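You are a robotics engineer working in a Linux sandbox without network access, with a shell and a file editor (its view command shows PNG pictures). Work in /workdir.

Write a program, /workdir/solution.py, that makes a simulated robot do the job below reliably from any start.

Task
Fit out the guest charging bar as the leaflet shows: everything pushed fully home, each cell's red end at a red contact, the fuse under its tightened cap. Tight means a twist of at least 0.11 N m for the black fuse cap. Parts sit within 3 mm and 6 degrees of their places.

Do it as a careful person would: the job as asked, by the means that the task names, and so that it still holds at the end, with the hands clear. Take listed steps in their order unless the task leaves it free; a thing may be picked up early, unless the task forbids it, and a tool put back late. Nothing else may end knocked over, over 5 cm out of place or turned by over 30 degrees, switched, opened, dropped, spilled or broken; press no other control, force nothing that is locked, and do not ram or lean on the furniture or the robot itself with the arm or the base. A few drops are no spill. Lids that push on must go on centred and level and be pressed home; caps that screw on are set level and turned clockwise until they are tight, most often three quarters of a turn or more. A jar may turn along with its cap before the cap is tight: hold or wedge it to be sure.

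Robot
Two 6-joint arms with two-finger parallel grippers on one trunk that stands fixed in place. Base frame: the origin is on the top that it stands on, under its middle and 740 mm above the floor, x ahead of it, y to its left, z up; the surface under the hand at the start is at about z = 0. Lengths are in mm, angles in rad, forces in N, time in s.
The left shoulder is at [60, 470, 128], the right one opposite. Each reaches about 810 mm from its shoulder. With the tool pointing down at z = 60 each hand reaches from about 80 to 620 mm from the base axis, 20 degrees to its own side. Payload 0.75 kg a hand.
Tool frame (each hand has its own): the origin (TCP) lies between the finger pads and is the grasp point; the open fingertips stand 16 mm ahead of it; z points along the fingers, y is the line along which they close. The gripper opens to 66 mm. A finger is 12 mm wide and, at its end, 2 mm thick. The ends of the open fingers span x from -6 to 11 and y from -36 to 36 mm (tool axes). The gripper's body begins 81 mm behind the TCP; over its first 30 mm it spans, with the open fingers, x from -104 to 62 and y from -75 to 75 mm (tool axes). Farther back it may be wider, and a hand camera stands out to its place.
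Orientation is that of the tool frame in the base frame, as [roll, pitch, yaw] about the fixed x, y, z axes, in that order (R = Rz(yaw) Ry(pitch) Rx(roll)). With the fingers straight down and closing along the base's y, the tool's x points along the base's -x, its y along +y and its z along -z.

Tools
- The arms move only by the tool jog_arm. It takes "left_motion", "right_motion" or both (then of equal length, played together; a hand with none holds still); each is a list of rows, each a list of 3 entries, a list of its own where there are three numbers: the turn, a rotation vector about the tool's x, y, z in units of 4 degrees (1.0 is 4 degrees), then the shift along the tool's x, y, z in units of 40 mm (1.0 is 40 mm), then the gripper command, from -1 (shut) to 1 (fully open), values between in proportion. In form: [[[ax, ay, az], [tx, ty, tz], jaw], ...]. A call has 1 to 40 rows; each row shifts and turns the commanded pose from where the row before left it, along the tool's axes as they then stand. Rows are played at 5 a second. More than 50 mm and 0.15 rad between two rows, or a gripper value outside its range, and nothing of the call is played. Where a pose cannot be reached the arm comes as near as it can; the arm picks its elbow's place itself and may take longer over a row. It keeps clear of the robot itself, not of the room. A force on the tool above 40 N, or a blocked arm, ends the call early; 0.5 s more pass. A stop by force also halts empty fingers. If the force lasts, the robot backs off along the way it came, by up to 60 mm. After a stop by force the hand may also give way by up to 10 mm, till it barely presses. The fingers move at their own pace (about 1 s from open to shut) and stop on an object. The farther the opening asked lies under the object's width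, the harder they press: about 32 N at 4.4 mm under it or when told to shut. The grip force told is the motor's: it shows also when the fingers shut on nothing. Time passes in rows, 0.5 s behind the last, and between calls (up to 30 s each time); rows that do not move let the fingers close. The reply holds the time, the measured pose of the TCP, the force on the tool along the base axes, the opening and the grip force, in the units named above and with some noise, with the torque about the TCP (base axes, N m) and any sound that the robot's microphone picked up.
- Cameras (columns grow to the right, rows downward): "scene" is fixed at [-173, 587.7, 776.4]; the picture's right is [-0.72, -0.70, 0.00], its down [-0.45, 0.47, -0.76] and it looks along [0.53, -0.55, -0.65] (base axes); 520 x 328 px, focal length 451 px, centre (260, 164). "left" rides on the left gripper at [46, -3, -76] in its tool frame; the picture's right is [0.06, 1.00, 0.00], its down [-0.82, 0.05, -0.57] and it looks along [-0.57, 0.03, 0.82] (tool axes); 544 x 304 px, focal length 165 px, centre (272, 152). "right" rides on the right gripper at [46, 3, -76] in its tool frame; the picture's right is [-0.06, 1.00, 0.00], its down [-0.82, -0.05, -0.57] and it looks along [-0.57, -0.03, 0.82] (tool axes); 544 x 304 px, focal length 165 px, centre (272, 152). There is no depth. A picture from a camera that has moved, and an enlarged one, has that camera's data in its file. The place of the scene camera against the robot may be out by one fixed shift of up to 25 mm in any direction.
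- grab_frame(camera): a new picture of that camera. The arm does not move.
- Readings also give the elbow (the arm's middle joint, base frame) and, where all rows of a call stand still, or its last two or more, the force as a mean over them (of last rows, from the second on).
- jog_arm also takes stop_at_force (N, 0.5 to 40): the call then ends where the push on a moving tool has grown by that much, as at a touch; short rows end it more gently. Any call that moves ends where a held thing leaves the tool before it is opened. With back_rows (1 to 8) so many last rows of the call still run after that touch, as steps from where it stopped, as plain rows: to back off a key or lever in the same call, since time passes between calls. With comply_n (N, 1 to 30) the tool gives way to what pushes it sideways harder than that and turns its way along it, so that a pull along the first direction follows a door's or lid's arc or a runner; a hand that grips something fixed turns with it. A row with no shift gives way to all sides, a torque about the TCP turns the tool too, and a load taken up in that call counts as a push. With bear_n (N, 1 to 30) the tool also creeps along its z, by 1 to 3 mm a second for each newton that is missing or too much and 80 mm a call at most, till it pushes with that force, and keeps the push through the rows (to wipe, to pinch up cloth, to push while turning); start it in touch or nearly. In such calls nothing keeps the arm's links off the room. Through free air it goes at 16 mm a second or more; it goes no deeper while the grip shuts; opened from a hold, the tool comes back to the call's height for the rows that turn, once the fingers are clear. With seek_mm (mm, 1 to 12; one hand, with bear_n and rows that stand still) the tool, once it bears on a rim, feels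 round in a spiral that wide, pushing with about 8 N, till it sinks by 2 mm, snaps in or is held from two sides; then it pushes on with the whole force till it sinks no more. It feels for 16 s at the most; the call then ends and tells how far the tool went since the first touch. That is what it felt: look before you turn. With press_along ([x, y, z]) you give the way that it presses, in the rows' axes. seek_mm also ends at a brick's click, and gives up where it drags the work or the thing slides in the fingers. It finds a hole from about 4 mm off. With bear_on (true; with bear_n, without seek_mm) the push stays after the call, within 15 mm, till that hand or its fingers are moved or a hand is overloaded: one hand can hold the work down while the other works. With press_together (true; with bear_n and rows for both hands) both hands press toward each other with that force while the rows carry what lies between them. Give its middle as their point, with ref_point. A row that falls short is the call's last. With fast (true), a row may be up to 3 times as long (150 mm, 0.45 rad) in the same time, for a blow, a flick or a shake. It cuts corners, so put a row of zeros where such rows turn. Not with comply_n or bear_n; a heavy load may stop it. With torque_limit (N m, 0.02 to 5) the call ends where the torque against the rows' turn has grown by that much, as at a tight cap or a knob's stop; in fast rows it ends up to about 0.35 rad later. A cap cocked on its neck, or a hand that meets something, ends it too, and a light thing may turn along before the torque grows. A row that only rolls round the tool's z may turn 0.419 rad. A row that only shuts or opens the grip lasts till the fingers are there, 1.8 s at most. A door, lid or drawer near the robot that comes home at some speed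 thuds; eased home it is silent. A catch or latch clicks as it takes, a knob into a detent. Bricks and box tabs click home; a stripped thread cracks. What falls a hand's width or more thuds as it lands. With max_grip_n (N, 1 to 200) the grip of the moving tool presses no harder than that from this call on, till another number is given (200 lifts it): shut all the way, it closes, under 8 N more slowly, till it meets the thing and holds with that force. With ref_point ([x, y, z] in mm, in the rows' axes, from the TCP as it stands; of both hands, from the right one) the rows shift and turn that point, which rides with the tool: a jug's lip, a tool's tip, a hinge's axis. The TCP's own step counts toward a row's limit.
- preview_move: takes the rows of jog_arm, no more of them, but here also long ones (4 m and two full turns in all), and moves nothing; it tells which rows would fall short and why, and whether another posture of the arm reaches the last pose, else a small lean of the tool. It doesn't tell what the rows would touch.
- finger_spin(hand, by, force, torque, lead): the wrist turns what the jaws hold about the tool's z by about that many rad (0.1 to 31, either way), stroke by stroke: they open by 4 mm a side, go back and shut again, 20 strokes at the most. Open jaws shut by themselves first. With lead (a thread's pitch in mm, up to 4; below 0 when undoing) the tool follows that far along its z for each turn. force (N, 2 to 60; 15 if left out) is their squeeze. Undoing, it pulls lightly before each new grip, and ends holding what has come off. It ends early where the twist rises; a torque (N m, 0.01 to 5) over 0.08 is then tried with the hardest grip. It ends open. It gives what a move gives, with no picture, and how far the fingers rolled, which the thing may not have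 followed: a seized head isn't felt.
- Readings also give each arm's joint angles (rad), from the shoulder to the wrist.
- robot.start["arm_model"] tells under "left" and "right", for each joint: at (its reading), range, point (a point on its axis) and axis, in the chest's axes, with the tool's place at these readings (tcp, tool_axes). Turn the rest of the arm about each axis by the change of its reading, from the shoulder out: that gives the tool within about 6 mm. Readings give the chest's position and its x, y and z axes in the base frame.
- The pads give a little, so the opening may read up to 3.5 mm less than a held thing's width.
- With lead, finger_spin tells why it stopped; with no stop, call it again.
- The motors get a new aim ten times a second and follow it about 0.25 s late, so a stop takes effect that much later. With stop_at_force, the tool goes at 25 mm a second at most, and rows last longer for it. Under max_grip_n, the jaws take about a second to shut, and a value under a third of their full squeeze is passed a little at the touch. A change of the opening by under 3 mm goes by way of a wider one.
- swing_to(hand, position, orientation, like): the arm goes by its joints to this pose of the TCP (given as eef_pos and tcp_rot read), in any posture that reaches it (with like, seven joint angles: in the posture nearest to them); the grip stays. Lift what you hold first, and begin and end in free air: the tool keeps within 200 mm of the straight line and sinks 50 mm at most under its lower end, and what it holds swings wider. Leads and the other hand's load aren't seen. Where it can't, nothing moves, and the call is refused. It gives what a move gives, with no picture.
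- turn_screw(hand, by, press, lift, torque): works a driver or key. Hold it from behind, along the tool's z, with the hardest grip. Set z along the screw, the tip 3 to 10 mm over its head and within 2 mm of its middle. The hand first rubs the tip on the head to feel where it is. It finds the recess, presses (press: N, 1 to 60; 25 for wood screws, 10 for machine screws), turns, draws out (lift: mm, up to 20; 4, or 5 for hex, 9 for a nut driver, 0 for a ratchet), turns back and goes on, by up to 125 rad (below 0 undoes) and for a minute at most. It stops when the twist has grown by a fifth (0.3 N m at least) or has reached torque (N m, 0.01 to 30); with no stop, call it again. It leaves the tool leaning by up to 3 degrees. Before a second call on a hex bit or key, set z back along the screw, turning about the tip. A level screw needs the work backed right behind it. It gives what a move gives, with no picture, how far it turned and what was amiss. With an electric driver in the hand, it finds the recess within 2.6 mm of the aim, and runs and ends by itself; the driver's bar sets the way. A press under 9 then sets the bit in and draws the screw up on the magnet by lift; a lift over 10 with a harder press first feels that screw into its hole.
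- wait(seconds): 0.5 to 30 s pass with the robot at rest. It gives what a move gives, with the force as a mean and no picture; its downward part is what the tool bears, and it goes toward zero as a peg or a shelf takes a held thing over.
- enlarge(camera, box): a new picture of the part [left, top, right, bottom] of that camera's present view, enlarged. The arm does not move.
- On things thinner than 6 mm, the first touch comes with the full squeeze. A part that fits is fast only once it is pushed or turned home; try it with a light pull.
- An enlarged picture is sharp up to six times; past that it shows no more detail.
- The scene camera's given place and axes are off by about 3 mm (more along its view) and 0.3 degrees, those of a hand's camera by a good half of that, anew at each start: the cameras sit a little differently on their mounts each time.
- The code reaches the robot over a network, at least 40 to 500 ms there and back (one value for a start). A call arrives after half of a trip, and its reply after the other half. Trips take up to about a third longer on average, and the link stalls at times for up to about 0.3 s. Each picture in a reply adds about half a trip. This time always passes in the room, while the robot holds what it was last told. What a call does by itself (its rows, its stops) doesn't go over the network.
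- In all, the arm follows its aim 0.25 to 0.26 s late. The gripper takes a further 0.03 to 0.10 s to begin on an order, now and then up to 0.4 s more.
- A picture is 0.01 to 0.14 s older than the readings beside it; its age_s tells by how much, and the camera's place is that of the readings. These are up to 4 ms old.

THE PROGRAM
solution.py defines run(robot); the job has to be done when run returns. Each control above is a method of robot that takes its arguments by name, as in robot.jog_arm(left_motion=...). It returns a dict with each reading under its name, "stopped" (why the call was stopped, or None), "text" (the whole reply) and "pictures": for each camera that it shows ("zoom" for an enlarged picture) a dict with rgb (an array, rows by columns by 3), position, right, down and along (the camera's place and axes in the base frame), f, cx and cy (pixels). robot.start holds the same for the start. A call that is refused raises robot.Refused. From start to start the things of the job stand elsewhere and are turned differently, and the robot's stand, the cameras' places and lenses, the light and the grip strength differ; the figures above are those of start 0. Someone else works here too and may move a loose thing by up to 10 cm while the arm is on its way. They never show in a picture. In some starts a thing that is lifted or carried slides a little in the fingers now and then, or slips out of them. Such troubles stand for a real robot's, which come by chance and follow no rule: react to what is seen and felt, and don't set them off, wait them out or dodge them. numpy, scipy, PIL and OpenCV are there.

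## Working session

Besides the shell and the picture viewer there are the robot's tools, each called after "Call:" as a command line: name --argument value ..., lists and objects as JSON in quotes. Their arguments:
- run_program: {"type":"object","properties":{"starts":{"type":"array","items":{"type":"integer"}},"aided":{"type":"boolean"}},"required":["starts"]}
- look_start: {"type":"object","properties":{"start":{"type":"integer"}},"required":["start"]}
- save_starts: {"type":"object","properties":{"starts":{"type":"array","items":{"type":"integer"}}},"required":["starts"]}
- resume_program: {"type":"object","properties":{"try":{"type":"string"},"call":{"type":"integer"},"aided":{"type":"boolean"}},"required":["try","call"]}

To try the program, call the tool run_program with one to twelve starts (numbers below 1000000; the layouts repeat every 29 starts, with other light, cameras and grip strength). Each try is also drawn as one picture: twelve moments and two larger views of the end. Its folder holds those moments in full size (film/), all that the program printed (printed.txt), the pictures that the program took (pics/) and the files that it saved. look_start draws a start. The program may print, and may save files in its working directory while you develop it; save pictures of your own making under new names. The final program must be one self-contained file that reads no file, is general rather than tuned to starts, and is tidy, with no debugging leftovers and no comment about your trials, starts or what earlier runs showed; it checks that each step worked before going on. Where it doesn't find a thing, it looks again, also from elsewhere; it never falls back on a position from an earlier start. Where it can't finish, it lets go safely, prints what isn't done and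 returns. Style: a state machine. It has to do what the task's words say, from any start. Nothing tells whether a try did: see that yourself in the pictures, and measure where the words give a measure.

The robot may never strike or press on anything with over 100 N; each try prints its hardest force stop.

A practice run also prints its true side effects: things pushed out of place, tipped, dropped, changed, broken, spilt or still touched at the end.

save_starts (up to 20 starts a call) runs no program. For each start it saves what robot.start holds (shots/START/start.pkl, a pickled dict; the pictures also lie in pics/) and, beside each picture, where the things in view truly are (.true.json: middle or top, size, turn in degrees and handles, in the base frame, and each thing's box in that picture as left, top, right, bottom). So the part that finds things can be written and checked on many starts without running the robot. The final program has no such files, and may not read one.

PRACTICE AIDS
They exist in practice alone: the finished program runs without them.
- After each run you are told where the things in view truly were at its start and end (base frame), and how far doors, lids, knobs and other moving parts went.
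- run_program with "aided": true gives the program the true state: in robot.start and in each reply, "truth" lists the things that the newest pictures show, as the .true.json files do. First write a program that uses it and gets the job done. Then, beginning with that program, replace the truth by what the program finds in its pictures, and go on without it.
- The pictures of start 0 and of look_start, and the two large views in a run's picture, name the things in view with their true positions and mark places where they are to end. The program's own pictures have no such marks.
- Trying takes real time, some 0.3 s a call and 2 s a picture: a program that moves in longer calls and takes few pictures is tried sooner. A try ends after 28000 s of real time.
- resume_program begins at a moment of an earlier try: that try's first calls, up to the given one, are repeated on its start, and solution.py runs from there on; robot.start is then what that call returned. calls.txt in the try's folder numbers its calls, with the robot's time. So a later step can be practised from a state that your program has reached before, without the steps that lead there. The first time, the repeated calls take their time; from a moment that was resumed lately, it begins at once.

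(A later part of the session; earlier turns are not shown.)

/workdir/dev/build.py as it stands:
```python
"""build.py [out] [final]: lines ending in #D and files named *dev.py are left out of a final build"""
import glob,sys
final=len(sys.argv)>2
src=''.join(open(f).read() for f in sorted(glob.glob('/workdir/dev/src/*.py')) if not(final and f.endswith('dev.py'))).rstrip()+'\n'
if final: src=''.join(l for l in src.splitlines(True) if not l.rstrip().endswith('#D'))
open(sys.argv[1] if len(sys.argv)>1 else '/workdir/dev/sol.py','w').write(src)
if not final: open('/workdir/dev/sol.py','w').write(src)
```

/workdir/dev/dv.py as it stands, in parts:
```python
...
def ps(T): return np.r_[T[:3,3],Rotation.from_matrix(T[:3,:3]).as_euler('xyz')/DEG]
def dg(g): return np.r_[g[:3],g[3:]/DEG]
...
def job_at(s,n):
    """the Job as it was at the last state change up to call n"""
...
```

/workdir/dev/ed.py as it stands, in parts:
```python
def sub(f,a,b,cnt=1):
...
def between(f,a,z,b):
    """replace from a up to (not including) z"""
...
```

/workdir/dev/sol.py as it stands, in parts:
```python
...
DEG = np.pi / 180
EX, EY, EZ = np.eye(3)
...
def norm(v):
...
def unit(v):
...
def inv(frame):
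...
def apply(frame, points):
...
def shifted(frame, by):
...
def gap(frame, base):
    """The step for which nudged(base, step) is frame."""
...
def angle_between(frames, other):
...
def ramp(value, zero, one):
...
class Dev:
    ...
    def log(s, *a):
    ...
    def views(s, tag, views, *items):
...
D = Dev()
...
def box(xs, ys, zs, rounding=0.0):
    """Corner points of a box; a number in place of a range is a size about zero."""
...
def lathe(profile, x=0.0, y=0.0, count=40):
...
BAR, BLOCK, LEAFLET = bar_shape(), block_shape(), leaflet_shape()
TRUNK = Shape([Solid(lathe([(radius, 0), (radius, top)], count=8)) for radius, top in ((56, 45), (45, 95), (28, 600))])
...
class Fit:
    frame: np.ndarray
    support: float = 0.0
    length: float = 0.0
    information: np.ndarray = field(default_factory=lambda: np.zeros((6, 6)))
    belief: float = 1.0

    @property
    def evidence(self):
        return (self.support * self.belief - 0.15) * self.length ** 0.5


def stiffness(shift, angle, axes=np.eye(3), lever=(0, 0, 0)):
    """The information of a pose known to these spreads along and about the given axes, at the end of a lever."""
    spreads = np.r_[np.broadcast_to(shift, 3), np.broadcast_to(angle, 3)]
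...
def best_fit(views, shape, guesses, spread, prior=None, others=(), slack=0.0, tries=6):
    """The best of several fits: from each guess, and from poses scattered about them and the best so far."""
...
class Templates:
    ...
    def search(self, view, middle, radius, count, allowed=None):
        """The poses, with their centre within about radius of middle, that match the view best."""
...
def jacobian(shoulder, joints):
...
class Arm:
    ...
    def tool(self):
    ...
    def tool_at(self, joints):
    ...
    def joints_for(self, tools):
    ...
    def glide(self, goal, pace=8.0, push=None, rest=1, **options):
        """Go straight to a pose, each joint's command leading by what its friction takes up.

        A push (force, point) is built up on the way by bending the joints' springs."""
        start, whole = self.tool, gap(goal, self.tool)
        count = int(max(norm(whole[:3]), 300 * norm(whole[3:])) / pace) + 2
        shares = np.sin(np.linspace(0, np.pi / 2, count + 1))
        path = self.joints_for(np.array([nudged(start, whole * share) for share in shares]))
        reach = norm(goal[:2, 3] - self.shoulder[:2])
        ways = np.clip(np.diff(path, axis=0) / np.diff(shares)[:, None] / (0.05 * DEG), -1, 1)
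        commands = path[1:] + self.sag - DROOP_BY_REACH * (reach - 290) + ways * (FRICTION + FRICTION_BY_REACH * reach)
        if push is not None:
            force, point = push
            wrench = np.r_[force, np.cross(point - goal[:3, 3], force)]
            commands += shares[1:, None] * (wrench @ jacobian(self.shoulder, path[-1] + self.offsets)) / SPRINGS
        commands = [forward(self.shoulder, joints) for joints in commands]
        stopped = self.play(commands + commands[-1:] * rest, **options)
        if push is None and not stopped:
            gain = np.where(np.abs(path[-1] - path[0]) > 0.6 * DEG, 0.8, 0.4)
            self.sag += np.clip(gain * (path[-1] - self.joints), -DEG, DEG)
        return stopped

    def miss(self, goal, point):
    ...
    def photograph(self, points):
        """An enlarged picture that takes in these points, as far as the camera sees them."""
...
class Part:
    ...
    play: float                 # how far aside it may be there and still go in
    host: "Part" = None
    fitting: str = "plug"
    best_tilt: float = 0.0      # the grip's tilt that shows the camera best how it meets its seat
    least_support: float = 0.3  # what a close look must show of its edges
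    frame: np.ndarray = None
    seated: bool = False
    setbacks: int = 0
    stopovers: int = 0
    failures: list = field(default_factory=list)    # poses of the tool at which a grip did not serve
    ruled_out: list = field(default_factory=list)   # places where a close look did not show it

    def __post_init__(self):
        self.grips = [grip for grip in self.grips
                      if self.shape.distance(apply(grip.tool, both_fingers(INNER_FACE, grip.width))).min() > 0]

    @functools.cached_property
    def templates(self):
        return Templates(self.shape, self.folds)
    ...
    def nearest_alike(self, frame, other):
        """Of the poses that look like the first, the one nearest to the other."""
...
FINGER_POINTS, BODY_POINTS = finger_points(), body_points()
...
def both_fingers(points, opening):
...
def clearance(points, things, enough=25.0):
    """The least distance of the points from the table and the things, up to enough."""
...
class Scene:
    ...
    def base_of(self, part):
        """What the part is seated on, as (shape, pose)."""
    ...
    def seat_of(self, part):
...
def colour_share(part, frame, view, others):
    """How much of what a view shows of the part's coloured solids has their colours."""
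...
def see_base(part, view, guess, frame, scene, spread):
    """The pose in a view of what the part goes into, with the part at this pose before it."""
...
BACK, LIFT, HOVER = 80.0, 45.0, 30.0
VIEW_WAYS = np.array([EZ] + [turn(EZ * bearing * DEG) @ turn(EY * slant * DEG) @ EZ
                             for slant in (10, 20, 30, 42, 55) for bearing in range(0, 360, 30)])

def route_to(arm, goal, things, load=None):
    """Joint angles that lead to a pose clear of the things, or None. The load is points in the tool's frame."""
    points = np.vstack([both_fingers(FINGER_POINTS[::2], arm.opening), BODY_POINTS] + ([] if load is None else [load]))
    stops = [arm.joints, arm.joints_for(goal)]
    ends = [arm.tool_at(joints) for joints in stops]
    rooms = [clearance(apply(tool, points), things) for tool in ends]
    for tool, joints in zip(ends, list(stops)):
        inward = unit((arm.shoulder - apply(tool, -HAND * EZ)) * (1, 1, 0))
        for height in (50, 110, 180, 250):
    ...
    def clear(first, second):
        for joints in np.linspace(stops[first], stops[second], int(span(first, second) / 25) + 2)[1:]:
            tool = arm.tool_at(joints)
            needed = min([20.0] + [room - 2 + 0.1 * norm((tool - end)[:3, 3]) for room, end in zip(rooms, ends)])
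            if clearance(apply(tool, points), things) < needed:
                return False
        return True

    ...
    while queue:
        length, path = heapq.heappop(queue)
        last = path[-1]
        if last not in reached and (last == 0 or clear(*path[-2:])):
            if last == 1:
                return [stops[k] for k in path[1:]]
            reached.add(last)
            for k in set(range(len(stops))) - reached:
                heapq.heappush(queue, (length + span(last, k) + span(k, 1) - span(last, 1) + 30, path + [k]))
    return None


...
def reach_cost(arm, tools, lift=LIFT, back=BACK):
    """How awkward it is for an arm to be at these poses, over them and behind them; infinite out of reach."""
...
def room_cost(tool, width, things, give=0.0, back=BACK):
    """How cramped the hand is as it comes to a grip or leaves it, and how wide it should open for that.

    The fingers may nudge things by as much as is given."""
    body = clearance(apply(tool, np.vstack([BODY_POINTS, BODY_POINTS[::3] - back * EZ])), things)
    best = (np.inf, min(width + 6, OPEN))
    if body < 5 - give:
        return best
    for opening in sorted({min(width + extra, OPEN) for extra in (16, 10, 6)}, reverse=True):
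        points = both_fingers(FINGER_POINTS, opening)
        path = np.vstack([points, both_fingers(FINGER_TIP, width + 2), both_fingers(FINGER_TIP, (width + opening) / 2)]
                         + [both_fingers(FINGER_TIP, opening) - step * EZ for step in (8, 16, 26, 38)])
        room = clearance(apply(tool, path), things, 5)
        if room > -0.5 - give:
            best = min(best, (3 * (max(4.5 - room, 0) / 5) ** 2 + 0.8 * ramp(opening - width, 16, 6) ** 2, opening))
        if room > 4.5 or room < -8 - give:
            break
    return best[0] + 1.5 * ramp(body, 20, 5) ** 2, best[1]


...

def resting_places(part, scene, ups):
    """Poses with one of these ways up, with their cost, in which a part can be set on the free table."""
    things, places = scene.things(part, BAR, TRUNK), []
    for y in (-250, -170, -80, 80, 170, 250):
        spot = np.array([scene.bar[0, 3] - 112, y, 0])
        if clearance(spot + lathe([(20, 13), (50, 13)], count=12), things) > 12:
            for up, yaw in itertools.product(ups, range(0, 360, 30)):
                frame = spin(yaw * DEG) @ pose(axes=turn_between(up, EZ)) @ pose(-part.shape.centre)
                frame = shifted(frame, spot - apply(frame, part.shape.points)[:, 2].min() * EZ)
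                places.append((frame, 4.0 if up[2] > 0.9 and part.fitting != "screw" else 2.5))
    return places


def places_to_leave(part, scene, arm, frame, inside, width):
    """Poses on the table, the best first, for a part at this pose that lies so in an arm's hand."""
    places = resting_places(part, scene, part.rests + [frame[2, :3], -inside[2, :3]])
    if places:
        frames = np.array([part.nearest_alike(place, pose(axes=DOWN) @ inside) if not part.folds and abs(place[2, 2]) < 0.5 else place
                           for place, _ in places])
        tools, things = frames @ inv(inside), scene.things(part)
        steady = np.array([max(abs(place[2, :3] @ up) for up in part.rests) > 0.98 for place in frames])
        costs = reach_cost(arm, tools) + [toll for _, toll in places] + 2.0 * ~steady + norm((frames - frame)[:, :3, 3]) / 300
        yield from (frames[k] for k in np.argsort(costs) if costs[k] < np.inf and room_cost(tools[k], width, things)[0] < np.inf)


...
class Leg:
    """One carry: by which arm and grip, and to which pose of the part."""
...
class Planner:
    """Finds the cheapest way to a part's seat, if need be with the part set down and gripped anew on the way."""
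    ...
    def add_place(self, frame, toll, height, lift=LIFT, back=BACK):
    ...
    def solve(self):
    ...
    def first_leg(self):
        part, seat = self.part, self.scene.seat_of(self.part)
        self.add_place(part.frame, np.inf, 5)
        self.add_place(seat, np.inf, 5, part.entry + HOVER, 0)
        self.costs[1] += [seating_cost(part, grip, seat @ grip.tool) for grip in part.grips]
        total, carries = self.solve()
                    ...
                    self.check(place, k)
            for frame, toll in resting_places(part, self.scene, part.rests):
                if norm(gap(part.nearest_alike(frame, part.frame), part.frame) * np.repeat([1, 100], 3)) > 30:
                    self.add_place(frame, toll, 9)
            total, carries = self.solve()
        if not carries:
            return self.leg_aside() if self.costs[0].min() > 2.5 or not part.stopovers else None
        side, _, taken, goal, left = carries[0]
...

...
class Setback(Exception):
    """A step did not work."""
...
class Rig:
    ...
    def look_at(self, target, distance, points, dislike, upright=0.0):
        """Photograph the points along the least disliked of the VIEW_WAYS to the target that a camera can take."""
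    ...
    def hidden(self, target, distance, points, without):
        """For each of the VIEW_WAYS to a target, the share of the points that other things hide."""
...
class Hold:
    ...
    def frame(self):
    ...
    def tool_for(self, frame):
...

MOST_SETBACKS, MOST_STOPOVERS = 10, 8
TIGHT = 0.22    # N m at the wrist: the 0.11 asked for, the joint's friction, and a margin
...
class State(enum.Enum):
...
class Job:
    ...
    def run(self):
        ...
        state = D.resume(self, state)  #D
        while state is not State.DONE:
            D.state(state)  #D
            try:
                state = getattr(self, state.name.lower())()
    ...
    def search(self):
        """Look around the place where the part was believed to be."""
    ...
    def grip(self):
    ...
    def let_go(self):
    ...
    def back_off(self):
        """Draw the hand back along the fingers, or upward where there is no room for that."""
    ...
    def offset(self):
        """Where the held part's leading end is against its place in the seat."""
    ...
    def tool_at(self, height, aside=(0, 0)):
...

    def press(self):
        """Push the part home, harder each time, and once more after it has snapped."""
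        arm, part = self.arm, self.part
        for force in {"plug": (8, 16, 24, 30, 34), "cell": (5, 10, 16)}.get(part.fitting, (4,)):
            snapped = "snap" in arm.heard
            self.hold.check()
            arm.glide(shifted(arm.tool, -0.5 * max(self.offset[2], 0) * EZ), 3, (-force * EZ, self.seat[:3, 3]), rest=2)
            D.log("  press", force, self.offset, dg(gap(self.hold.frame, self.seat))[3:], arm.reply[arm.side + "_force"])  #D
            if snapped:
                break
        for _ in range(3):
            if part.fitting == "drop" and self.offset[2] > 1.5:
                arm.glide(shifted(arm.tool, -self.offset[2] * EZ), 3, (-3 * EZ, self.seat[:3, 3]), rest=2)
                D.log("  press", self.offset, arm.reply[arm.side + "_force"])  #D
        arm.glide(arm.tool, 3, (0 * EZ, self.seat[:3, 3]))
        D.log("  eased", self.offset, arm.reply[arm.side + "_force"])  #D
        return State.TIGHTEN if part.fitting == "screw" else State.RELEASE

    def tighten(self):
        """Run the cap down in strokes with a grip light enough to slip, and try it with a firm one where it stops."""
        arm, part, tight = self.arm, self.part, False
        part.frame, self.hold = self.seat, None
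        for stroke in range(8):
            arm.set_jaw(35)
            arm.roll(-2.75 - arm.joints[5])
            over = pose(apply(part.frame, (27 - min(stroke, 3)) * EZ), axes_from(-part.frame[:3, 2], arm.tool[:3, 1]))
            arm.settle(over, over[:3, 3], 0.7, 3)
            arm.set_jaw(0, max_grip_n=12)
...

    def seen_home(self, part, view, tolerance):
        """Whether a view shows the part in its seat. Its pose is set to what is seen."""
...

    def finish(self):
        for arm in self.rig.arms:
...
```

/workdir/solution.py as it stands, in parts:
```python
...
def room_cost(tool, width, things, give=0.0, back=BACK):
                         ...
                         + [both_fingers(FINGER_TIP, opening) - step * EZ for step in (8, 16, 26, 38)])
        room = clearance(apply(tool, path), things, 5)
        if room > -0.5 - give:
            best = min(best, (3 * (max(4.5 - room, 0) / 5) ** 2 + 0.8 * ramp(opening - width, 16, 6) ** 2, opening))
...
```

```bash
cd /workdir; awk '/== GRIP purple/{c++} c==2{print} c==2&&/== CHOOSE/{exit}' runs/021_start20/log.txt | grep -v "==" | cut -c1-130; for s in 11 14 15 16 17 18 19 20 21 22 23 24; do echo -n "$s: "; awk '/== PRESS purple/{f=1} /== RELEASE/{if(f)printf "| "; f=0} f&&/HEARD/{printf "snap "} f&&/press|eased/{gsub(/[][,]/," "); if($3=="press") printf "%s(%s) ", $7,$NF; else printf "e%s ", $6}' runs/021_start$s/log.txt; grep "check purple" runs/021_start$s/log.txt | sed 's/.*cell//; s/[][]/ /g' | awk '{printf "%s ",$3}'; echo; done; cd dev; python3 show.py 20 2 1 276 481
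```

```text
[256 497s] miss 18 [-0.29 -0.8 -1.9 ] [2.6, 4.0, 5.3]
[258 500s] miss 0 [ 0.57 -0.08 -0.12] [-14.3, -19.4, -2.3]
[259 502s] opening 13.80 of 14.40 miss [ 1.43 -0.82 0.07] 6.50
[260 503s] opening 13.00 of 14.40 miss [ 1.03 -1.23 0.17] 24.60
[263 511s] slid [0.8 0. 0.9 0. 1. 0.2] 1.16
[263 511s] in hand [ 0.5 -0. 1.3 0. 0.2 0.2] 0.64 119.38
[263 511s] base [-2.47 -0.08 0.29] total [-2.5 -0.1 0.3 0.8 0.1 0. ] 0.62 151.17
[263 511s] offset [ 4. -2.89 23.51] [-2.7 0. -0.6]
[263 511s] room 6.53 leeway 0.47 support 0.64
[265 514s] in hand [ 0.1 -0. -0.1 0. 0.1 -0. ] 0.63 110.68
[265 514s] base [-0.87 0.24 0.27] total [-3.3 0.2 0.6 0.9 0.3 0.1] 0.53 153.55
[265 514s] offset [-0.61 -2.68 18.71] [-0.4 -0. 0.2]
[269 520s] peck [0. 0.] [ 0.17 -0.04 15.39] [0.42 0.14 7.77] IN [1.2, 5.0, 5.7]
[270 520s] in hand [ 0.2 0. -0.3 0.1 0.1 0. ] 0.69 102.41
[270 520s] base [ 0.37 -0.17 -0.04] total [-3. -0. 0.5 0.8 0.2 0. ] 0.50 160.39
[270 520s] offset [-0.87 -0.86 7.99] [ 0.3 0. -0.2]
[271 522s] HEARD snap
[271 522s] press 5 [0.58 0.53 0.77] [ 0.4 0. -0.2] [-0.3, -2.5, 1.6]
[272 524s] press 10 [0.6 0.57 0.26] [ 0.6 0. -0.2] [-3.4, -5.1, 4.0]
[273 525s] eased [0.77 0.45 2.17] [-7.0, -17.1, -9.2]
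[276 528s] base [-2.19 0.19 0.06] total [-2.2 0.2 0.1 0.8 0.4 0.1] 0.59 315.51
[276 528s] check purple cell [-0.1 -0.5 3.4 -0.4 0. -0.3] 0.63 126.88 0.80 of 4.50
11: 2.05(5.2) snap -0.05(13.7) -0.76(13.3) e-0.85 | snap 1.36(7.4) -1.23(14.4) e-1.32 | 1.1 1.8 -0.1 0.6 
14: snap 0.89(6.5) 0.39(9.6) e0.38 | 4.(8.5) snap 1.3(12.3) 0.39(18.8) e0.38 | 1.2 1.6 -0.2 0.7 
15: 3.53(8.7) snap -0.35(16.0) -0.46(15.1) e-0.16 | snap 1.36(4.3) -0.05(14.1) e0.15 | 0.6 0.7 -0. 1.1 
16: 1.83(7.6) snap -0.15(14.4) -0.24(11.0) e-0.24 | 2.14(8.2) snap 0.34(13.6) -0.13(15.8) e0.08 | 1.2 1.2 0.3 1.1 
17: snap 1.36(5.0) -0.(13.5) e-0.09 | 3.36(7.2) snap 1.48(11.2) 0.82(18.5) e0.69 | 1.4 1.3 0.1 0.6 
18: 1.34(7.7) snap -1.02(14.5) -1.62(15.6) e-1.44 | snap 2.32(8.8) 0.8(17.4) e0.97 | 1.2 1.1 -0.3 0.4 
19: snap 1.71(4.0) -0.26(11.9) e0.04 | 4.55(7.9) snap -0.03(15.1) -0.2(12.5) e0.21 | 1. 1.7 -0.7 0.4 
20: snap 1.28(7.2) 0.19(10.7) e0.39 | snap 0.77(1.6) 0.26(4.0) e2.17 | 1. 3.4 -0.2 2.4 
21: 2.64(9.8) snap -0.05(13.7) -0.17(15.0) e0.12 | 2.64(4.7) snap 0.35(15.7) -0.33(18.2) e0.11 | 0.9 1.1 -0.4 0.9 
22: 2.62(9.8) snap -0.28(14.3) -0.38(12.1) e-0.28 | 3.04(9.1) snap 0.34(16.2) 0.14(18.1) e0.34 | 0.8 1.2 0.6 1.6 
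23: 2.89(8.4) snap 0.59(12.4) -0.17(18.9) e-0.07 | 4.27(8.7) snap 1.17(11.0) 0.37(16.2) e0.57 | 1.1 1.3 -0.6 0.6 
24: 2.68(8.9) snap 0.48(10.1) -0.01(15.4) e0.19 | 2.28(8.2) snap 0.37(14.1) 0.05(17.8) e0.15 | 1.3 1.1 
6
```

View /tmp/m.jpg

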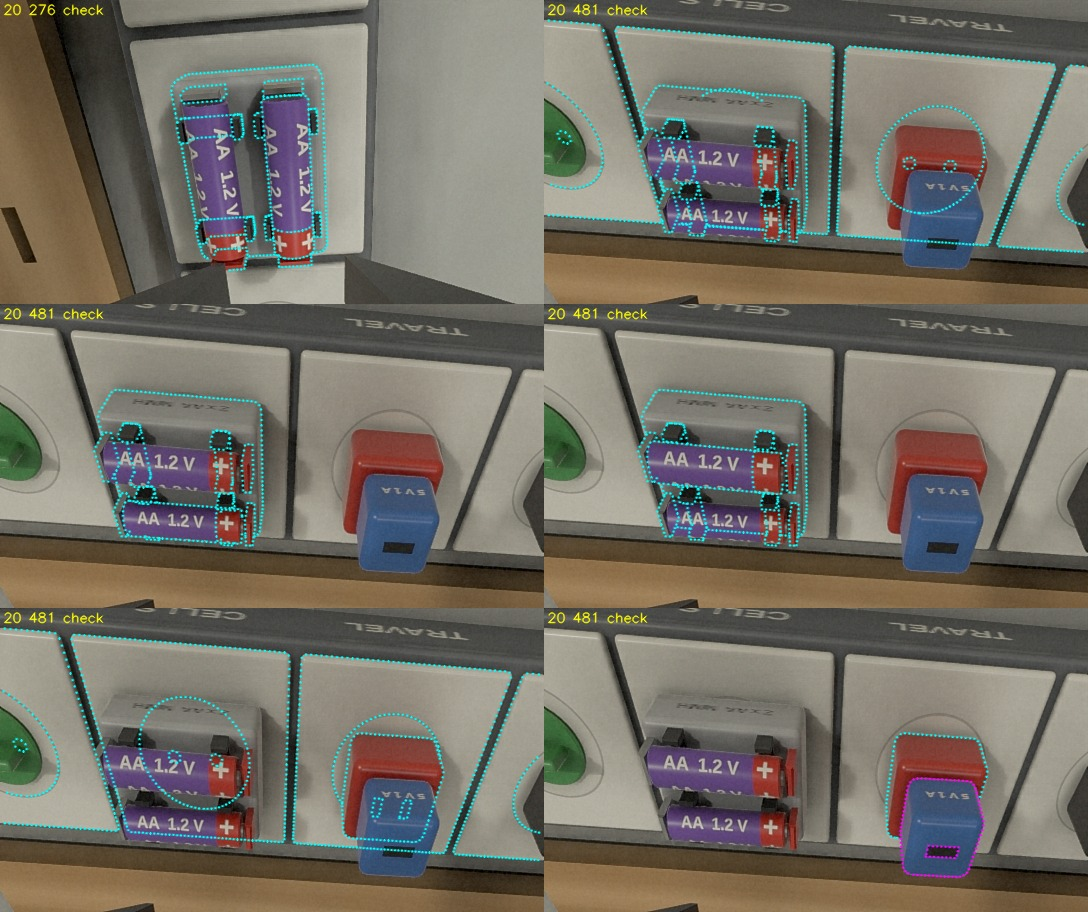

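```bash
cd /workdir/dev; cat > st_chk.py <<'E'
import sys,glob,re,numpy as np
np.set_printoptions(precision=1,suppress=True,linewidth=200)
R={}
for f in sorted(sum((glob.glob(f'/workdir/runs/{r}_*/log.txt') for r in sys.argv[1:]),[])):
    for l in open(f):
        if '==' in l: st=l.split()[3]
        m=re.search(r'check (.*) \[(.*)\] (\S+) (\S+) (\S+) of (\S+)',l)
        if m: o=np.array(m[2].split(),float); R.setdefault((m[1][:8],st[:3],m[6][:3] if len(sys.argv)<0 else ''),[]).append((np.hypot(*o[:2]),o[2],np.hypot(*o[3:5]),abs(o[5]),float(m[3])))
for k in sorted(R):
    v=np.array(R[k]); print(k[:2],len(v),'xy',np.percentile(v[:,0],[50,100]),'z',np.percentile(v[:,1],[0,50,90,100]),'lean',np.percentile(v[:,2],[50,90,100]),'yaw',v[:,3].max(),'sup',v[:,4].min())
E
python3 st_chk.py 021; awk '/== INSERT fuse c/{c++} c>=1{print} /== CHOOSE/&&c>=1{d++} d==2{exit}' ../runs/021_start19/log.txt | grep -E "peck|press|eased|check|SETB|slid|leg|locat" | cut -c1-150
```

```text
('black US', 'CHE') 12 xy [0.6 0.9] z [-3.3 -1.6 -1.2 -1.2] lean [0.9 1.2 1.5] yaw 0.2 sup 0.86
('black US', 'INS') 12 xy [0.8 1.2] z [-1.6 -0.9 -0.7 -0.5] lean [0.9 1.4 2.1] yaw 0.2 sup 0.78
('blue fla', 'CHE') 12 xy [0.8 2.1] z [0.5 1.1 2.3 2.6] lean [0.9 1.2 1.4] yaw 1.6 sup 0.74
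('blue fla', 'INS') 11 xy [1.  1.4] z [0.8 1.2 1.7 1.8] lean [1.1 1.4 1.6] yaw 2.0 sup 0.71
('fuse', 'CHE') 13 xy [0.2 0.6] z [-0.6 -0.4 -0.   0.2] lean [1.2 2.1 3.3] yaw 0.0 sup 0.2
('fuse cap', 'CHE') 12 xy [0.7 1.7] z [-1.3 -0.9 -0.5 -0.4] lean [0.9 1.1 1.1] yaw 0.0 sup 0.49
('fuse cap', 'INS') 11 xy [0.4 0.5] z [-0.2  0.   0.4  0.8] lean [1.4 1.7 1.9] yaw 0.0 sup 0.51
('green bl', 'CHE') 12 xy [0.4 1.5] z [-2.3 -1.9 -0.8  0. ] lean [0.7 1.4 1.9] yaw 1.5 sup 0.71
('green bl', 'INS') 11 xy [0.7 0.9] z [-2.  -1.6 -0.9 -0.6] lean [1.8 3.2 3.6] yaw 1.2 sup 0.72
('purple c', 'CHE') 24 xy [0.4 1.1] z [0.6 1.2 1.7 3.4] lean [0.9 1.7 2. ] yaw 0.7 sup 0.55
('purple c', 'INS') 22 xy [0.4 0.8] z [-0.7  0.4  1.1  2.4] lean [0.6 1.6 1.8] yaw 1.4 sup 0.56
('red trav', 'CHE') 12 xy [0.4 0.9] z [-2.5 -1.9 -1.7 -1.5] lean [1.4 1.7 1.8] yaw 0.1 sup 0.75
('red trav', 'INS') 11 xy [1.  1.3] z [-2.4 -1.6 -1.4 -1.3] lean [1.4 1.7 2.2] yaw 0.4 sup 0.61
('silver b', 'CHE') 12 xy [0.2 0.5] z [-1.1 -0.9 -0.5 -0.5] lean [0.3 1.  1.1] yaw 0.2 sup 0.6
('silver b', 'INS') 11 xy [0.3 0.5] z [-1.  -0.6 -0.3 -0.3] lean [0.3 0.8 1.3] yaw 0.2 sup 0.5
('teal min', 'CHE') 12 xy [1.2 1.7] z [0.2 0.7 1.4 1.6] lean [0.9 1.7 2.8] yaw 1.6 sup 0.72
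('teal min', 'INS') 12 xy [0.7 1. ] z [-1.  -0.7 -0.5 -0.2] lean [1.  1.3 2. ] yaw 1.6 sup 0.6
('white US', 'CHE') 12 xy [0.3 1.1] z [-1.3 -0.5 -0.1  0. ] lean [0.5 1.9 2.3] yaw 1.5 sup 0.42
('white US', 'INS') 12 xy [0.2 0.4] z [-0.1  0.4  0.6  0.7] lean [1.  2.1 2.4] yaw 0.6 sup 0.47
('yellow n', 'CHE') 12 xy [0.7 0.9] z [-1.   1.1  2.4  3. ] lean [2.2 3.5 5.8] yaw 1.7 sup 0.64
('yellow n', 'INS') 13 xy [0.4 1.3] z [-0.8  0.6  1.9  2.7] lean [1.8 7.7 9.3] yaw 1.2 sup 0.72
[66 136s] peck [0. 0.] [ 0.62 -0.24 21.22] [ 1.53 6.71 18.62] out [-1.3, 4.9, 24.5]
[70 143s] peck [-0.22 0.44] [-0.04 -0.19 20.06] [ 0.44 4.49 17.19] out [-2.8, 2.1, 20.3]
[72 145s] slid [ -6.5 0.3 1.4 -0.3 -10.4 0. ] 2.37
[74 150s] peck [-0.22 -1.1 ] [-0.1 -1.31 21.02] [ 0.53 1.49 16.11] out [-0.7, 0.8, 18.6]
[75 152s] peck [-0.22 -1.1 ] [-0.1 -1.31 21.02] [ 1.21 3.65 15.18] out [0.4, 0.2, 22.0]
[78 157s] peck [0. 1.1] [-0.28 1.04 20.27] [-0.54 0.55 11.45] IN [-0.2, -2.8, 9.0]
[80 159s] press 4 [-2.16 -1.55 3.83] [-0.7 0.4 0. ] [-0.2, 0.2, 7.2]
[81 161s] press [-2.01 -2.04 1.94] [-0.1, -3.3, 16.3]
[82 163s] press [-1.72 -2.07 1.84] [-0.9, -0.6, 16.7]
[83 164s] press [-1.67 -1.97 1.73] [0.0, -1.5, 16.5]
[84 166s] eased [-1.47 -2.08 2.13] [-1.8, -1.3, -2.1]
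[88 173s] check fuse [ 0.3 0.1 0.2 -1.7 2.8 0. ] 0.20 42.25 1.00 of 2.20
[88 173s] SETBACK it is not home
[92 180s] located [ 270.7 -293.2 38. -7.7 23.8 71.6] [0.27 0.39 0.58] 1.00 moved [ -2.4 -18.5 8.8 -23.2 -2.7 1.2]
[92 180s] leg right w 6.30 tilt 10.00 tool [ 270.7 -276. 73.8 -179.1 -14.9 -91.8] goal [ 272.9 -274.9 29. 0. 0. -60.5] True
[105 207s] slid [ 1.2 -0.6 -0.8 1.2 2.1 -0.3] 1.04
[111 216s] peck [0. 0.] [ 0.85 0.33 21.26] [ 6.21 3.47 20.21] out [4.1, 4.0, 31.2]
[115 222s] peck [-0.22 0. ] [-0.67 -0.29 20.37] [-1.31 0.55 9.67] IN [1.5, 3.5, 7.5]
[117 225s] press 4 [0.28 0.56 6.66] [ 1.1 -0.7 -0. ] [1.7, 3.6, 12.5]
[118 227s] press [-0.28 1.6 1.71] [0.0, 4.7, 15.5]
[119 228s] press [-0.18 1.66 1.63] [-0.4, 1.6, 16.5]
[120 230s] press [-0.22 1.72 1.62] [-1.0, 2.4, 16.7]
[121 231s] eased [-0.02 1.82 1.92] [2.4, 2.9, 8.1]
[125 239s] check fuse [-0.1 0.6 -0.6 -1.4 -1.6 -0. ] 0.49 41.33 1.00 of 2.20
```

```bash
cd /workdir/dev; cp -r src src_bak2; cat ed.py; python3 - <<'E'
from ed import *
# --- planner
sub('70','def route_to(arm, goal, things, load=None):','def route_to(arm, goal, things, load=None, margin=20.0):')
sub('70','needed = min([20.0] +','needed = min([margin] +')
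sub('70','''path + [k]))
    return None
''','''path + [k]))
    return route_to(arm, goal, things, load, margin / 2) if margin > 5 else None
''')
sub('70','if room > -0.5 - give:','if room > -0.5 - give and path[:, 2].min() > -0.5:')
sub('70','''def resting_places(part, scene, ups):
    """Poses with one of these ways up, with their cost, in which a part can be set on the free table."""
    things, places = scene.things(part, BAR, TRUNK), []
''','''def resting_places(part, scene, ups, present):
    """Poses other than the present one, with one of these ways up, in which a part can be set on the free table, and their cost."""
    things, places = scene.things(part, BAR, TRUNK), []
''')
sub('70','''                places.append((frame, 4.0 if up[2] > 0.9 and part.fitting != "screw" else 2.5))
''','''                if norm(gap(part.nearest_alike(frame, present), present) * np.repeat([1, 60], 3)) > 40:
                    places.append((frame, 4.0 if up[2] > 0.9 and part.fitting != "screw" else 2.5))
''')
sub('70','part.rests + [frame[2, :3], -inside[2, :3]])','part.rests + [frame[2, :3], -inside[2, :3]], frame)')
sub('70','''            for frame, toll in resting_places(part, self.scene, part.rests):
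                if norm(gap(part.nearest_alike(frame, part.frame), part.frame) * np.repeat([1, 100], 3)) > 30:
                    self.add_place(frame, toll, 9)
''','''            for frame, toll in resting_places(part, self.scene, part.rests + [part.frame[2, :3]] * (part.stopovers > 0), part.frame):
                self.add_place(frame, toll, 9)
''')
sub('70','or not part.stopovers else None','or part.stopovers <= part.setbacks else None')
# --- arm
sub('40','''            gain = np.where(np.abs(path[-1] - path[0]) > 0.6 * DEG, 0.8, 0.4)
            self.sag += np.clip(gain * (path[-1] - self.joints), -DEG, DEG)
        return stopped
''','''            self.learn_sag(path[-1], np.where(np.abs(path[-1] - path[0]) > 0.6 * DEG, 0.8, 0.45))
        return stopped

    def learn_sag(self, wanted, gains):
        """Add to the commands what the joints fall short, as far as it shows at the tool."""
        effect = jacobian(self.shoulder, wanted) * np.repeat([1, 120], 3)[:, None]
        weight = effect.T @ effect
        short = np.linalg.solve(weight + 90 ** 2 * np.eye(6), weight @ (wanted - self.joints))
        self.sag += np.clip(gains * short, -DEG, DEG)
''')
sub('40','''    @property
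    def twist(self):''','''    @property
    def bearing(self):
        """The force with which the tool is read to press down, in N."""
        return self.reply[self.side + "_force"][2]

    @property
    def twist(self):''')
sub('60','''    stopovers: int = 0
''','''    stopovers: int = 0
    doubts: int = 0             # how often it was seen not quite home
''')
# --- job
sub('80','MOST_SETBACKS, MOST_STOPOVERS = 10, 8','MOST_STEPS, MOST_SETBACKS, MOST_STOPOVERS = 700, 12, 8')
sub('80','''        while state is not State.DONE:
            D.state(state)  #D
''','''        for step in itertools.count():
            if state is State.DONE:
                break
            if step > MOST_STEPS and state in (State.CHOOSE, State.LOCATE):
                state = State.FINISH
            D.state(state)  #D
''')
between('80','    def press(self):','    def tighten(self):','''    def press(self):
        """Set the part straight and push it home, harder each time, and once more after it has snapped."""
        arm, part = self.arm, self.part
        if angle_between(self.hold.frame, self.seat) > 2.5 * DEG:
            arm.glide(self.tool_at(self.offset[2]), 3, (-2 * EZ, self.seat[:3, 3]))
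            D.log("  straightened", self.offset, dg(gap(self.hold.frame, self.seat))[3:], arm.reply[arm.side + "_force"])  #D
        for force in {"plug": (8, 16, 23, 29), "cell": (5, 10, 14)}.get(part.fitting, (4,)):
            self.push(force, 0.5)
            if "snap" in arm.heard:
                break
        if part.fitting in ("plug", "cell"):
            force += 5
            self.push(force, 0.5)
        for _ in range(3):
            if part.fitting == "drop" and self.offset[2] > 1.5 and arm.bearing < 14:
                self.push(force, 1.0)
        arm.glide(arm.tool, 3, (-np.clip(force - arm.bearing + 5, 1, force) * EZ, self.seat[:3, 3]))
        D.log("  eased", self.offset, arm.reply[arm.side + "_force"])  #D
        return State.TIGHTEN if part.fitting == "screw" else State.RELEASE

    def push(self, force, share):
        """Bear down on the part while going that share of what is left of its way."""
        self.hold.check()
        self.arm.glide(shifted(self.arm.tool, -max(share * self.offset[2], 0.5) * EZ), 3, (-force * EZ, self.seat[:3, 3]), rest=2)
        D.log("  press", force, self.offset, dg(gap(self.hold.frame, self.seat))[3:], self.arm.reply[self.arm.side + "_force"])  #D

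''')
between('80','    def seen_home(self, part, view, tolerance):','    def finish(self):','''    def seen_home(self, part, view, rise=2.0):
        """Whether a view shows the part in its seat, no higher than by rise. Its pose is set to what is seen."""
        scene, (shape, known) = self.scene, self.scene.base_of(part)
        base = see_base(part, view, known, scene.seat_of(part), scene, 5.0)
        seat = part.nearest_alike(base @ part.seat, part.frame)
        others = scene.things(part, part.host, BAR, TRUNK) + [(shape, base)]
        fit = best_fit([view], part.shape, [seat, shifted(seat, 4 * EZ)], 3, (seat, stiffness((0.8, 0.8, 4), 0.06)), others)
        off = gap(part.nearest_alike(fit.frame, seat), seat) / (1 + min(0.2 * part.doubts, 0.5))
        colour = colour_share(part, fit.frame, view, others)
        D.log("  check", part.name, dg(off), fit.support, fit.length, colour, "of", rise)  #D
        D.views("check", [view], (part, fit.frame), (part.host or "bar", base))  #D
        home = fit.support > 0.2 and colour > 0.3 and norm(off[:2]) < 2.0 and off[2] < rise and norm(off[3:]) < 4 * DEG
        part.frame = scene.seat_of(part) if home else known @ inv(base) @ fit.frame
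        return home

    def about_seat(self, part):
        seat = self.scene.seat_of(part)
        return np.vstack([apply(seat, part.shape.hull * 1.2), seat[:3, 3] + box(90, 90, 1)])

    def confirm_home(self, part, rise=2.0):
        """Measure the part from one side, and if need be from another."""
        seat = self.scene.seat_of(part)[:3, 3]
        dislike = 4 * self.rig.hidden(seat, 170, seat + lathe([(10, 2), (10, 12)], count=6), part) + 6 * VIEW_WAYS[:, 2]
        for _ in range(2):
            view = self.rig.look_at(seat, 170, self.about_seat(part), dislike)[1]
            if view:
                if self.seen_home(part, view, rise):
                    return
                dislike += 4 * ramp(VIEW_WAYS @ unit(view.camera[:3, 3] - seat), 0.3, 0.9)
        self.part, part.seated = part, False
        part.doubts += 1
        raise Setback("it is not home")

    def check(self):
        """A part that has not snapped, or does not look right from where the hand is, is measured from the side."""
        part, snapped = self.part, "snap" in self.arm.heard
        if not (snapped and self.seen_home(part, self.arm.photograph(self.about_seat(part)))):
            self.confirm_home(part, 1.3 if part.fitting in ("plug", "cell") and not snapped else 2.0)
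        part.seated = True
        return State.CHOOSE

    def inspect(self):
        """See that everything that shows is still in its seat."""
        targets = apply(self.scene.bar, [(0, y, 60) for y in (130, -40, -205)])
        for k, target in enumerate(targets):
            parts = [part for part in self.scene.parts[1:] if norm(targets - part.middle).argmin() == k]
            points = np.vstack([self.about_seat(part) for part in parts])
            view = self.rig.look_at(target, 220, points, 5 * norm(VIEW_WAYS - unit((-1, 0, 1.5))), 1.0)[1]
            for part in parts:
                if not (view and self.seen_home(part, view)):
                    self.confirm_home(part)
        return State.FINISH

    # when things go wrong

    def recover(self):
        arm, part, hold = self.arm, self.part, self.hold
        if hold and not hold.lost and not self.entered:
            if part.setbacks <= MOST_SETBACKS:
                arm.glide(shifted(arm.tool, 25 * EZ))
                for goal in itertools.islice(places_to_leave(part, self.scene, arm, hold.frame, hold.inside, hold.grip.width), 12):
                    if route_to(arm, hold.tool_for(shifted(goal, LIFT * EZ)), self.scene.things(part), hold.load):
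                        self.leg = Leg(arm, hold.grip, goal, False)
                        return State.SET_DOWN
            self.lower()
        if hold:
            self.let_go()
        self.back_off()
        if part.setbacks >= MOST_SETBACKS:
            return State.FINISH
        if not self.scene.leaflets:
            return State.CALIBRATE
        return State.SURVEY if part.frame is None else State.CHOOSE

    def lower(self):
        """Take the held part straight down as far as there is room."""
        arm, things = self.arm, self.scene.things(self.part)
        points = apply(arm.tool, np.vstack([self.hold.load, both_fingers(FINGER_POINTS, arm.opening), BODY_POINTS]))
        depth = next(depth for depth in itertools.count(0, 2) if clearance(points - depth * EZ, things) < 2)
        arm.glide(shifted(arm.tool, -depth * EZ), 5)

''')
E
python3 build.py; cat > t_tmp.py <<'E'
from dv import *
J=job_at(24,479); sc=J.scene; p=sc.parts[11]; p.stopovers=1
for i in range(3):
    leg=Planner(p,sc,J.rig.arms).first_leg(); print(leg and (leg.arm.side,leg.grip.width,leg.grip.tilt/DEG,ps(p.frame@leg.grip.tool),ps(leg.goal),leg.seats))
    if not leg or leg.seats: break
    p.frame=leg.goal
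for s,n,k in (('021_start16',372,9),('021_start22',347,7)):
    J=job_at(s,n); sc=J.scene; p=sc.parts[k]; leg=Planner(p,sc,J.rig.arms).first_leg()
    J=job_at(s,n+13-(k==7)); a=J.rig.arms[0]; a.reply=dict(a.reply); a.reply['left_gripper_width']=leg.grip.width
    ins=inv(leg.grip.tool); t=time.time()
    r=route_to(a,shifted(leg.goal,49*EZ)@leg.grip.tool,sc.things(p),apply(ins,p.shape.hull)); print(r and [ps(a.tool_at(q))[:3] for q in r],time.time()-t)
E
python3 t_tmp.py
```

```text
def sub(f,a,b,cnt=1):
    import glob
    f=glob.glob(f'/workdir/dev/src/{f}*')[0]; s=open(f).read(); assert a in s,(f,a); open(f,'w').write(s.replace(a,b,cnt))
def between(f,a,z,b):
    """replace from a up to (not including) z"""
    import glob
    f=glob.glob(f'/workdir/dev/src/{f}*')[0]; s=open(f).read(); i=s.index(a); j=s.index(z,i+1); open(f,'w').write(s[:i]+b+s[j:])
NoneTraceback (most recent call last):
  File "/workdir/dev/t_tmp.py", line 9, in <module>
    J=job_at(s,n+13-(k==7)); a=J.rig.arms[0]; a.reply=dict(a.reply); a.reply['left_gripper_width']=leg.grip.width
                                                                                                   ^^^^^^^^
AttributeError: 'NoneType' object has no attribute 'grip'
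```

```bash
cd /workdir/dev; cat > t_tmp.py <<'E'
from dv import *
J=job_at(24,479); sc=J.scene; p=sc.parts[11]; p.stopovers=1
P=Planner(p,sc,J.rig.arms); leg=P.first_leg(); print(len(P.frames), sorted({tuple(apply(f,p.shape.centre)[:2].round()) for f in P.frames}))
for place in (0,1):
    c=P.costs[place].min(0); print(place,sorted({(int(p.grips[k].width),int(round(np.arctan2(p.grips[k].tool[1,1],p.grips[k].tool[0,1])/DEG))%180,round(p.grips[k].tilt/DEG)) for k in np.flatnonzero(c<np.inf) if abs(p.grips[k].tilt)>0.75}))
names={BAR:'bar',BLOCK:'block',LEAFLET:'leaf',TRUNK:'trunk',**{q.shape:q.name[:5] for q in sc.parts}}
th=sc.things(p)
def worst(P): return min([(round(float(P[:,2].min()),1),'table')]+[(round(clearance(P+0,[t],30),1) if clearance(P,[t],30)<P[:,2].min() else 99,names.get(t[0],'clut')) for t in th])
for k,g in enumerate(p.grips):
    if g.width==28 and abs(g.tool[1,1])>.99 and 35<abs(g.tilt/DEG)<75:
        T=P.frames[1]@g.tool
        print(round(g.tilt/DEG),T[:3,2].round(1),[(a.joints_for(T).round(1),float(reach_cost(a,T[None],39,0)[0])) for a in J.rig.arms],worst(apply(T,BODY_POINTS)),worst(apply(T,both_fingers(FINGER_POINTS,34))))
for s,n,k in (('021_start16',372,9),('021_start22',347,7)):
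    J=job_at(s,n); sc=J.scene; p=sc.parts[k]; leg=Planner(p,sc,J.rig.arms).first_leg() or Planner(p,sc,J.rig.arms,2).first_leg(); print(ps(p.frame))
    if not leg: continue
    J=job_at(s,n+13-(k==7)); a=J.rig.arms[0]; a.reply=dict(a.reply); a.reply['left_gripper_width']=leg.grip.width
    ins=inv(leg.grip.tool); t=time.time()
    r=route_to(a,shifted(leg.goal,49*EZ)@leg.grip.tool,sc.things(p),apply(ins,p.shape.hull)); print(r and [ps(a.tool_at(q))[:3] for q in r],time.time()-t)
E
python3 t_tmp.py 2>&1 | sed 's/array//g' | cut -c1-900
```

```text
143 [(np.float64(119.0), np.float64(-250.0)), (np.float64(119.0), np.float64(-170.0)), (np.float64(119.0), np.float64(-80.0)), (np.float64(119.0), np.float64(80.0)), (np.float64(119.0), np.float64(170.0)), (np.float64(119.0), np.float64(250.0)), (np.float64(120.0), np.float64(79.0)), (np.float64(232.0), np.float64(145.0))]
0 []
1 []
-70 [-0.  -0.9 -0.3] [(([-0.6, -0.1,  2.6, -1.9,  1. , -0.6]), 0.4632128749001154), (([ 1.4,  1.3,  0.2, -0.6,  2.8, -0.6]), inf)] (12.3, 'clut') (29.0, 'white')
-60 [-0.  -0.9 -0.5] [(([-0.7, -0.2,  2.5, -1.7,  0.8, -0.9]), 0.12580412884000142), (([ 1.4,  1.3,  0.2, -0.4,  2.7, -0.5]), inf)] (30, 'bar') (28.6, 'white')
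-50 [-0.  -0.8 -0.6] [(([-0.7, -0.2,  2.4, -1.3,  0.7, -1.4]), 0.0), (([ 1.4,  1.2,  0.2, -0.3,  2.6, -0.4]), inf)] (30, 'bar') (28.5, 'white')
-40 [-0.  -0.6 -0.8] [(([-0.8, -0.2,  2.3, -0.9,  0.7, -1.8]), 0.0), (([ 1.4,  1.2,  0.2, -0.2,  2.4, -0.3]), inf)] (30, 'bar') (28.6, 'white')
40 [ 0.   0.6 -0.8] [(([-1.2,  0.5,  1.3,  0.2,  2. , -2.8]), inf), (([ 1.2,  0.6,  1.2,  0.3,  0.7, -0.5]), 0.0)] (-4.7, 'teal ') (16.4, 'teal ')
50 [ 0.   0.8 -0.6] [(([-1.2,  0.6,  1.2,  0.3,  2.1, -2.8]), inf), (([ 1.2,  0.5,  1.4,  0.6,  0.5, -0.8]), 0.38226301211802616)] (-6.0, 'teal ') (15.5, 'teal ')
60 [ 0.   0.9 -0.5] [(([-1.2,  0.7,  1.1,  0.3,  2.3, -2.7]), inf), (([ 1.2,  0.5,  1.5,  1.3,  0.3, -1.5]), inf)] (-6.0, 'teal ') (15.5, 'teal ')
70 [ 0.   0.9 -0.3] [(([-1.2,  0.8,  1. ,  0.4,  2.4, -2.7]), inf), (([ 1.2,  0.5,  1.6,  2.1,  0.4, -2.2]), 1.0500004477397717)] (-6.0, 'teal ') (15.5, 'teal ')
-70 [ 0.   0.9 -0.3] [(([-1.2,  0.8,  1. ,  0.4,  2.4,  0.5]), inf), (([1.2, 0.5, 1.6, 2.1, 0.4, 0.9]), 0.9863458284452686)] (-6.3, 'red t') (15.5, 'teal ')
-60 [ 0.   0.9 -0.5] [(([-1.2,  0.7,  1.1,  0.3,  2.3,  0.4]), inf), (([1.2, 0.5, 1.5, 1.4, 0.3, 1.6]), inf)] (-6.9, 'blue ') (15.5, 'teal ')
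-50 [ 0.   0.8 -0.6] [(([-1.2,  0.6,  1.2,  0.2,  2.1,  0.4]), inf), (([1.2, 0.5, 1.4, 0.7, 0.5, 2.3]), 0.4665188686186922)] (-6.0, 'teal ') (15.5, 'teal ')
-40 [ 0.   0.6 -0.8] [(([-1.2,  0.5,  1.3,  0.2,  2. ,  0.4]), inf), (([1.2, 0.6, 1.2, 0.3, 0.7, 2.6]), 0.20687649962328464)] (3.4, 'teal ') (16.8, 'teal ')
40 [-0.  -0.6 -0.8] [(([-0.8, -0.2,  2.3, -0.9,  0.7,  1.3]), 0.0), (([ 1.3,  1.2,  0.2, -0.2,  2.4,  2.8]), inf)] (30, 'bar') (28.6, 'white')
50 [-0.  -0.8 -0.6] [(([-0.7, -0.2,  2.4, -1.3,  0.7,  1.8]), 0.0), (([ 1.4,  1.2,  0.2, -0.3,  2.6,  2.8]), inf)] (30, 'bar') (28.5, 'white')
60 [-0.  -0.9 -0.5] [(([-0.7, -0.2,  2.5, -1.7,  0.8,  2.2]), 0.08787045949676768), (([ 1.4,  1.3,  0.2, -0.4,  2.7,  2.7]), inf)] (30, 'bar') (28.6, 'white')
70 [-0.  -0.9 -0.3] [(([-0.6, -0.1,  2.6, -1.9,  0.9,  2.5]), 0.4090610767484692), (([ 1.4,  1.3,  0.2, -0.6,  2.8,  2.5]), inf)] (30, 'bar') (29.0, 'white')
[520.76 100.61  15.79   0.02 -49.49 179.45]
[509.55 143.85  13.9  -47.23   0.31 -90.54]
```

```bash
cd /workdir/dev; python3 - <<'E'
from ed import *
sub('70','''        room = clearance(apply(tool, path), things, 5)
''','''        path = apply(tool, path)
        room = clearance(path, things, 5)
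''')
E
python3 build.py; cat > t_tmp.py <<'E'
from dv import *
J=job_at(24,479); sc=J.scene; p=sc.parts[11]; p.stopovers=1
for i in range(3):
    leg=Planner(p,sc,J.rig.arms).first_leg(); print(leg and (leg.arm.side,leg.grip.width,leg.grip.tilt/DEG,ps(p.frame@leg.grip.tool),ps(leg.goal),leg.seats))
    if not leg or leg.seats: break
    p.frame=leg.goal
for s,n,k in (('021_start16',372,9),('021_start22',347,7)):
    J=job_at(s,n); sc=J.scene; p=sc.parts[k]; leg=Planner(p,sc,J.rig.arms).first_leg()
    J=job_at(s,n+13-(k==7)); a=J.rig.arms[0]; a.reply=dict(a.reply); a.reply['left_gripper_width']=leg.grip.width
    ins=inv(leg.grip.tool); t=time.time()
    r=route_to(a,shifted(leg.goal,49*EZ)@leg.grip.tool,sc.things(p),apply(ins,p.shape.hull)); print(r and [ps(a.tool_at(q))[:3] for q in r],time.time()-t)
E
python3 t_tmp.py; python3 build.py /workdir/solution.py
```

```text
('left', 12, np.float64(100.0), array([ 129.88,   73.25,   26.68, -165.04,   13.98,  -13.37]), array([139.18, 255.14,  11.23, -73.32,  74.84, 120.68]), np.False_)
('left', 28, np.float64(50.0), array([  96.94,  242.44,   21.01, -162.35,  -34.26,    3.28]), array([231.96, 145.47,  80.  ,   0.  ,   0.  , -90.19]), True)
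[array([505.11, 122.83, 183.4 ]), array([165.82,  85.81,  73.04])] 0.05407285690307617
[array([497.46, 163.05, 186.3 ]), array([270.66, 155.26, 115.32])] 0.04868578910827637
```

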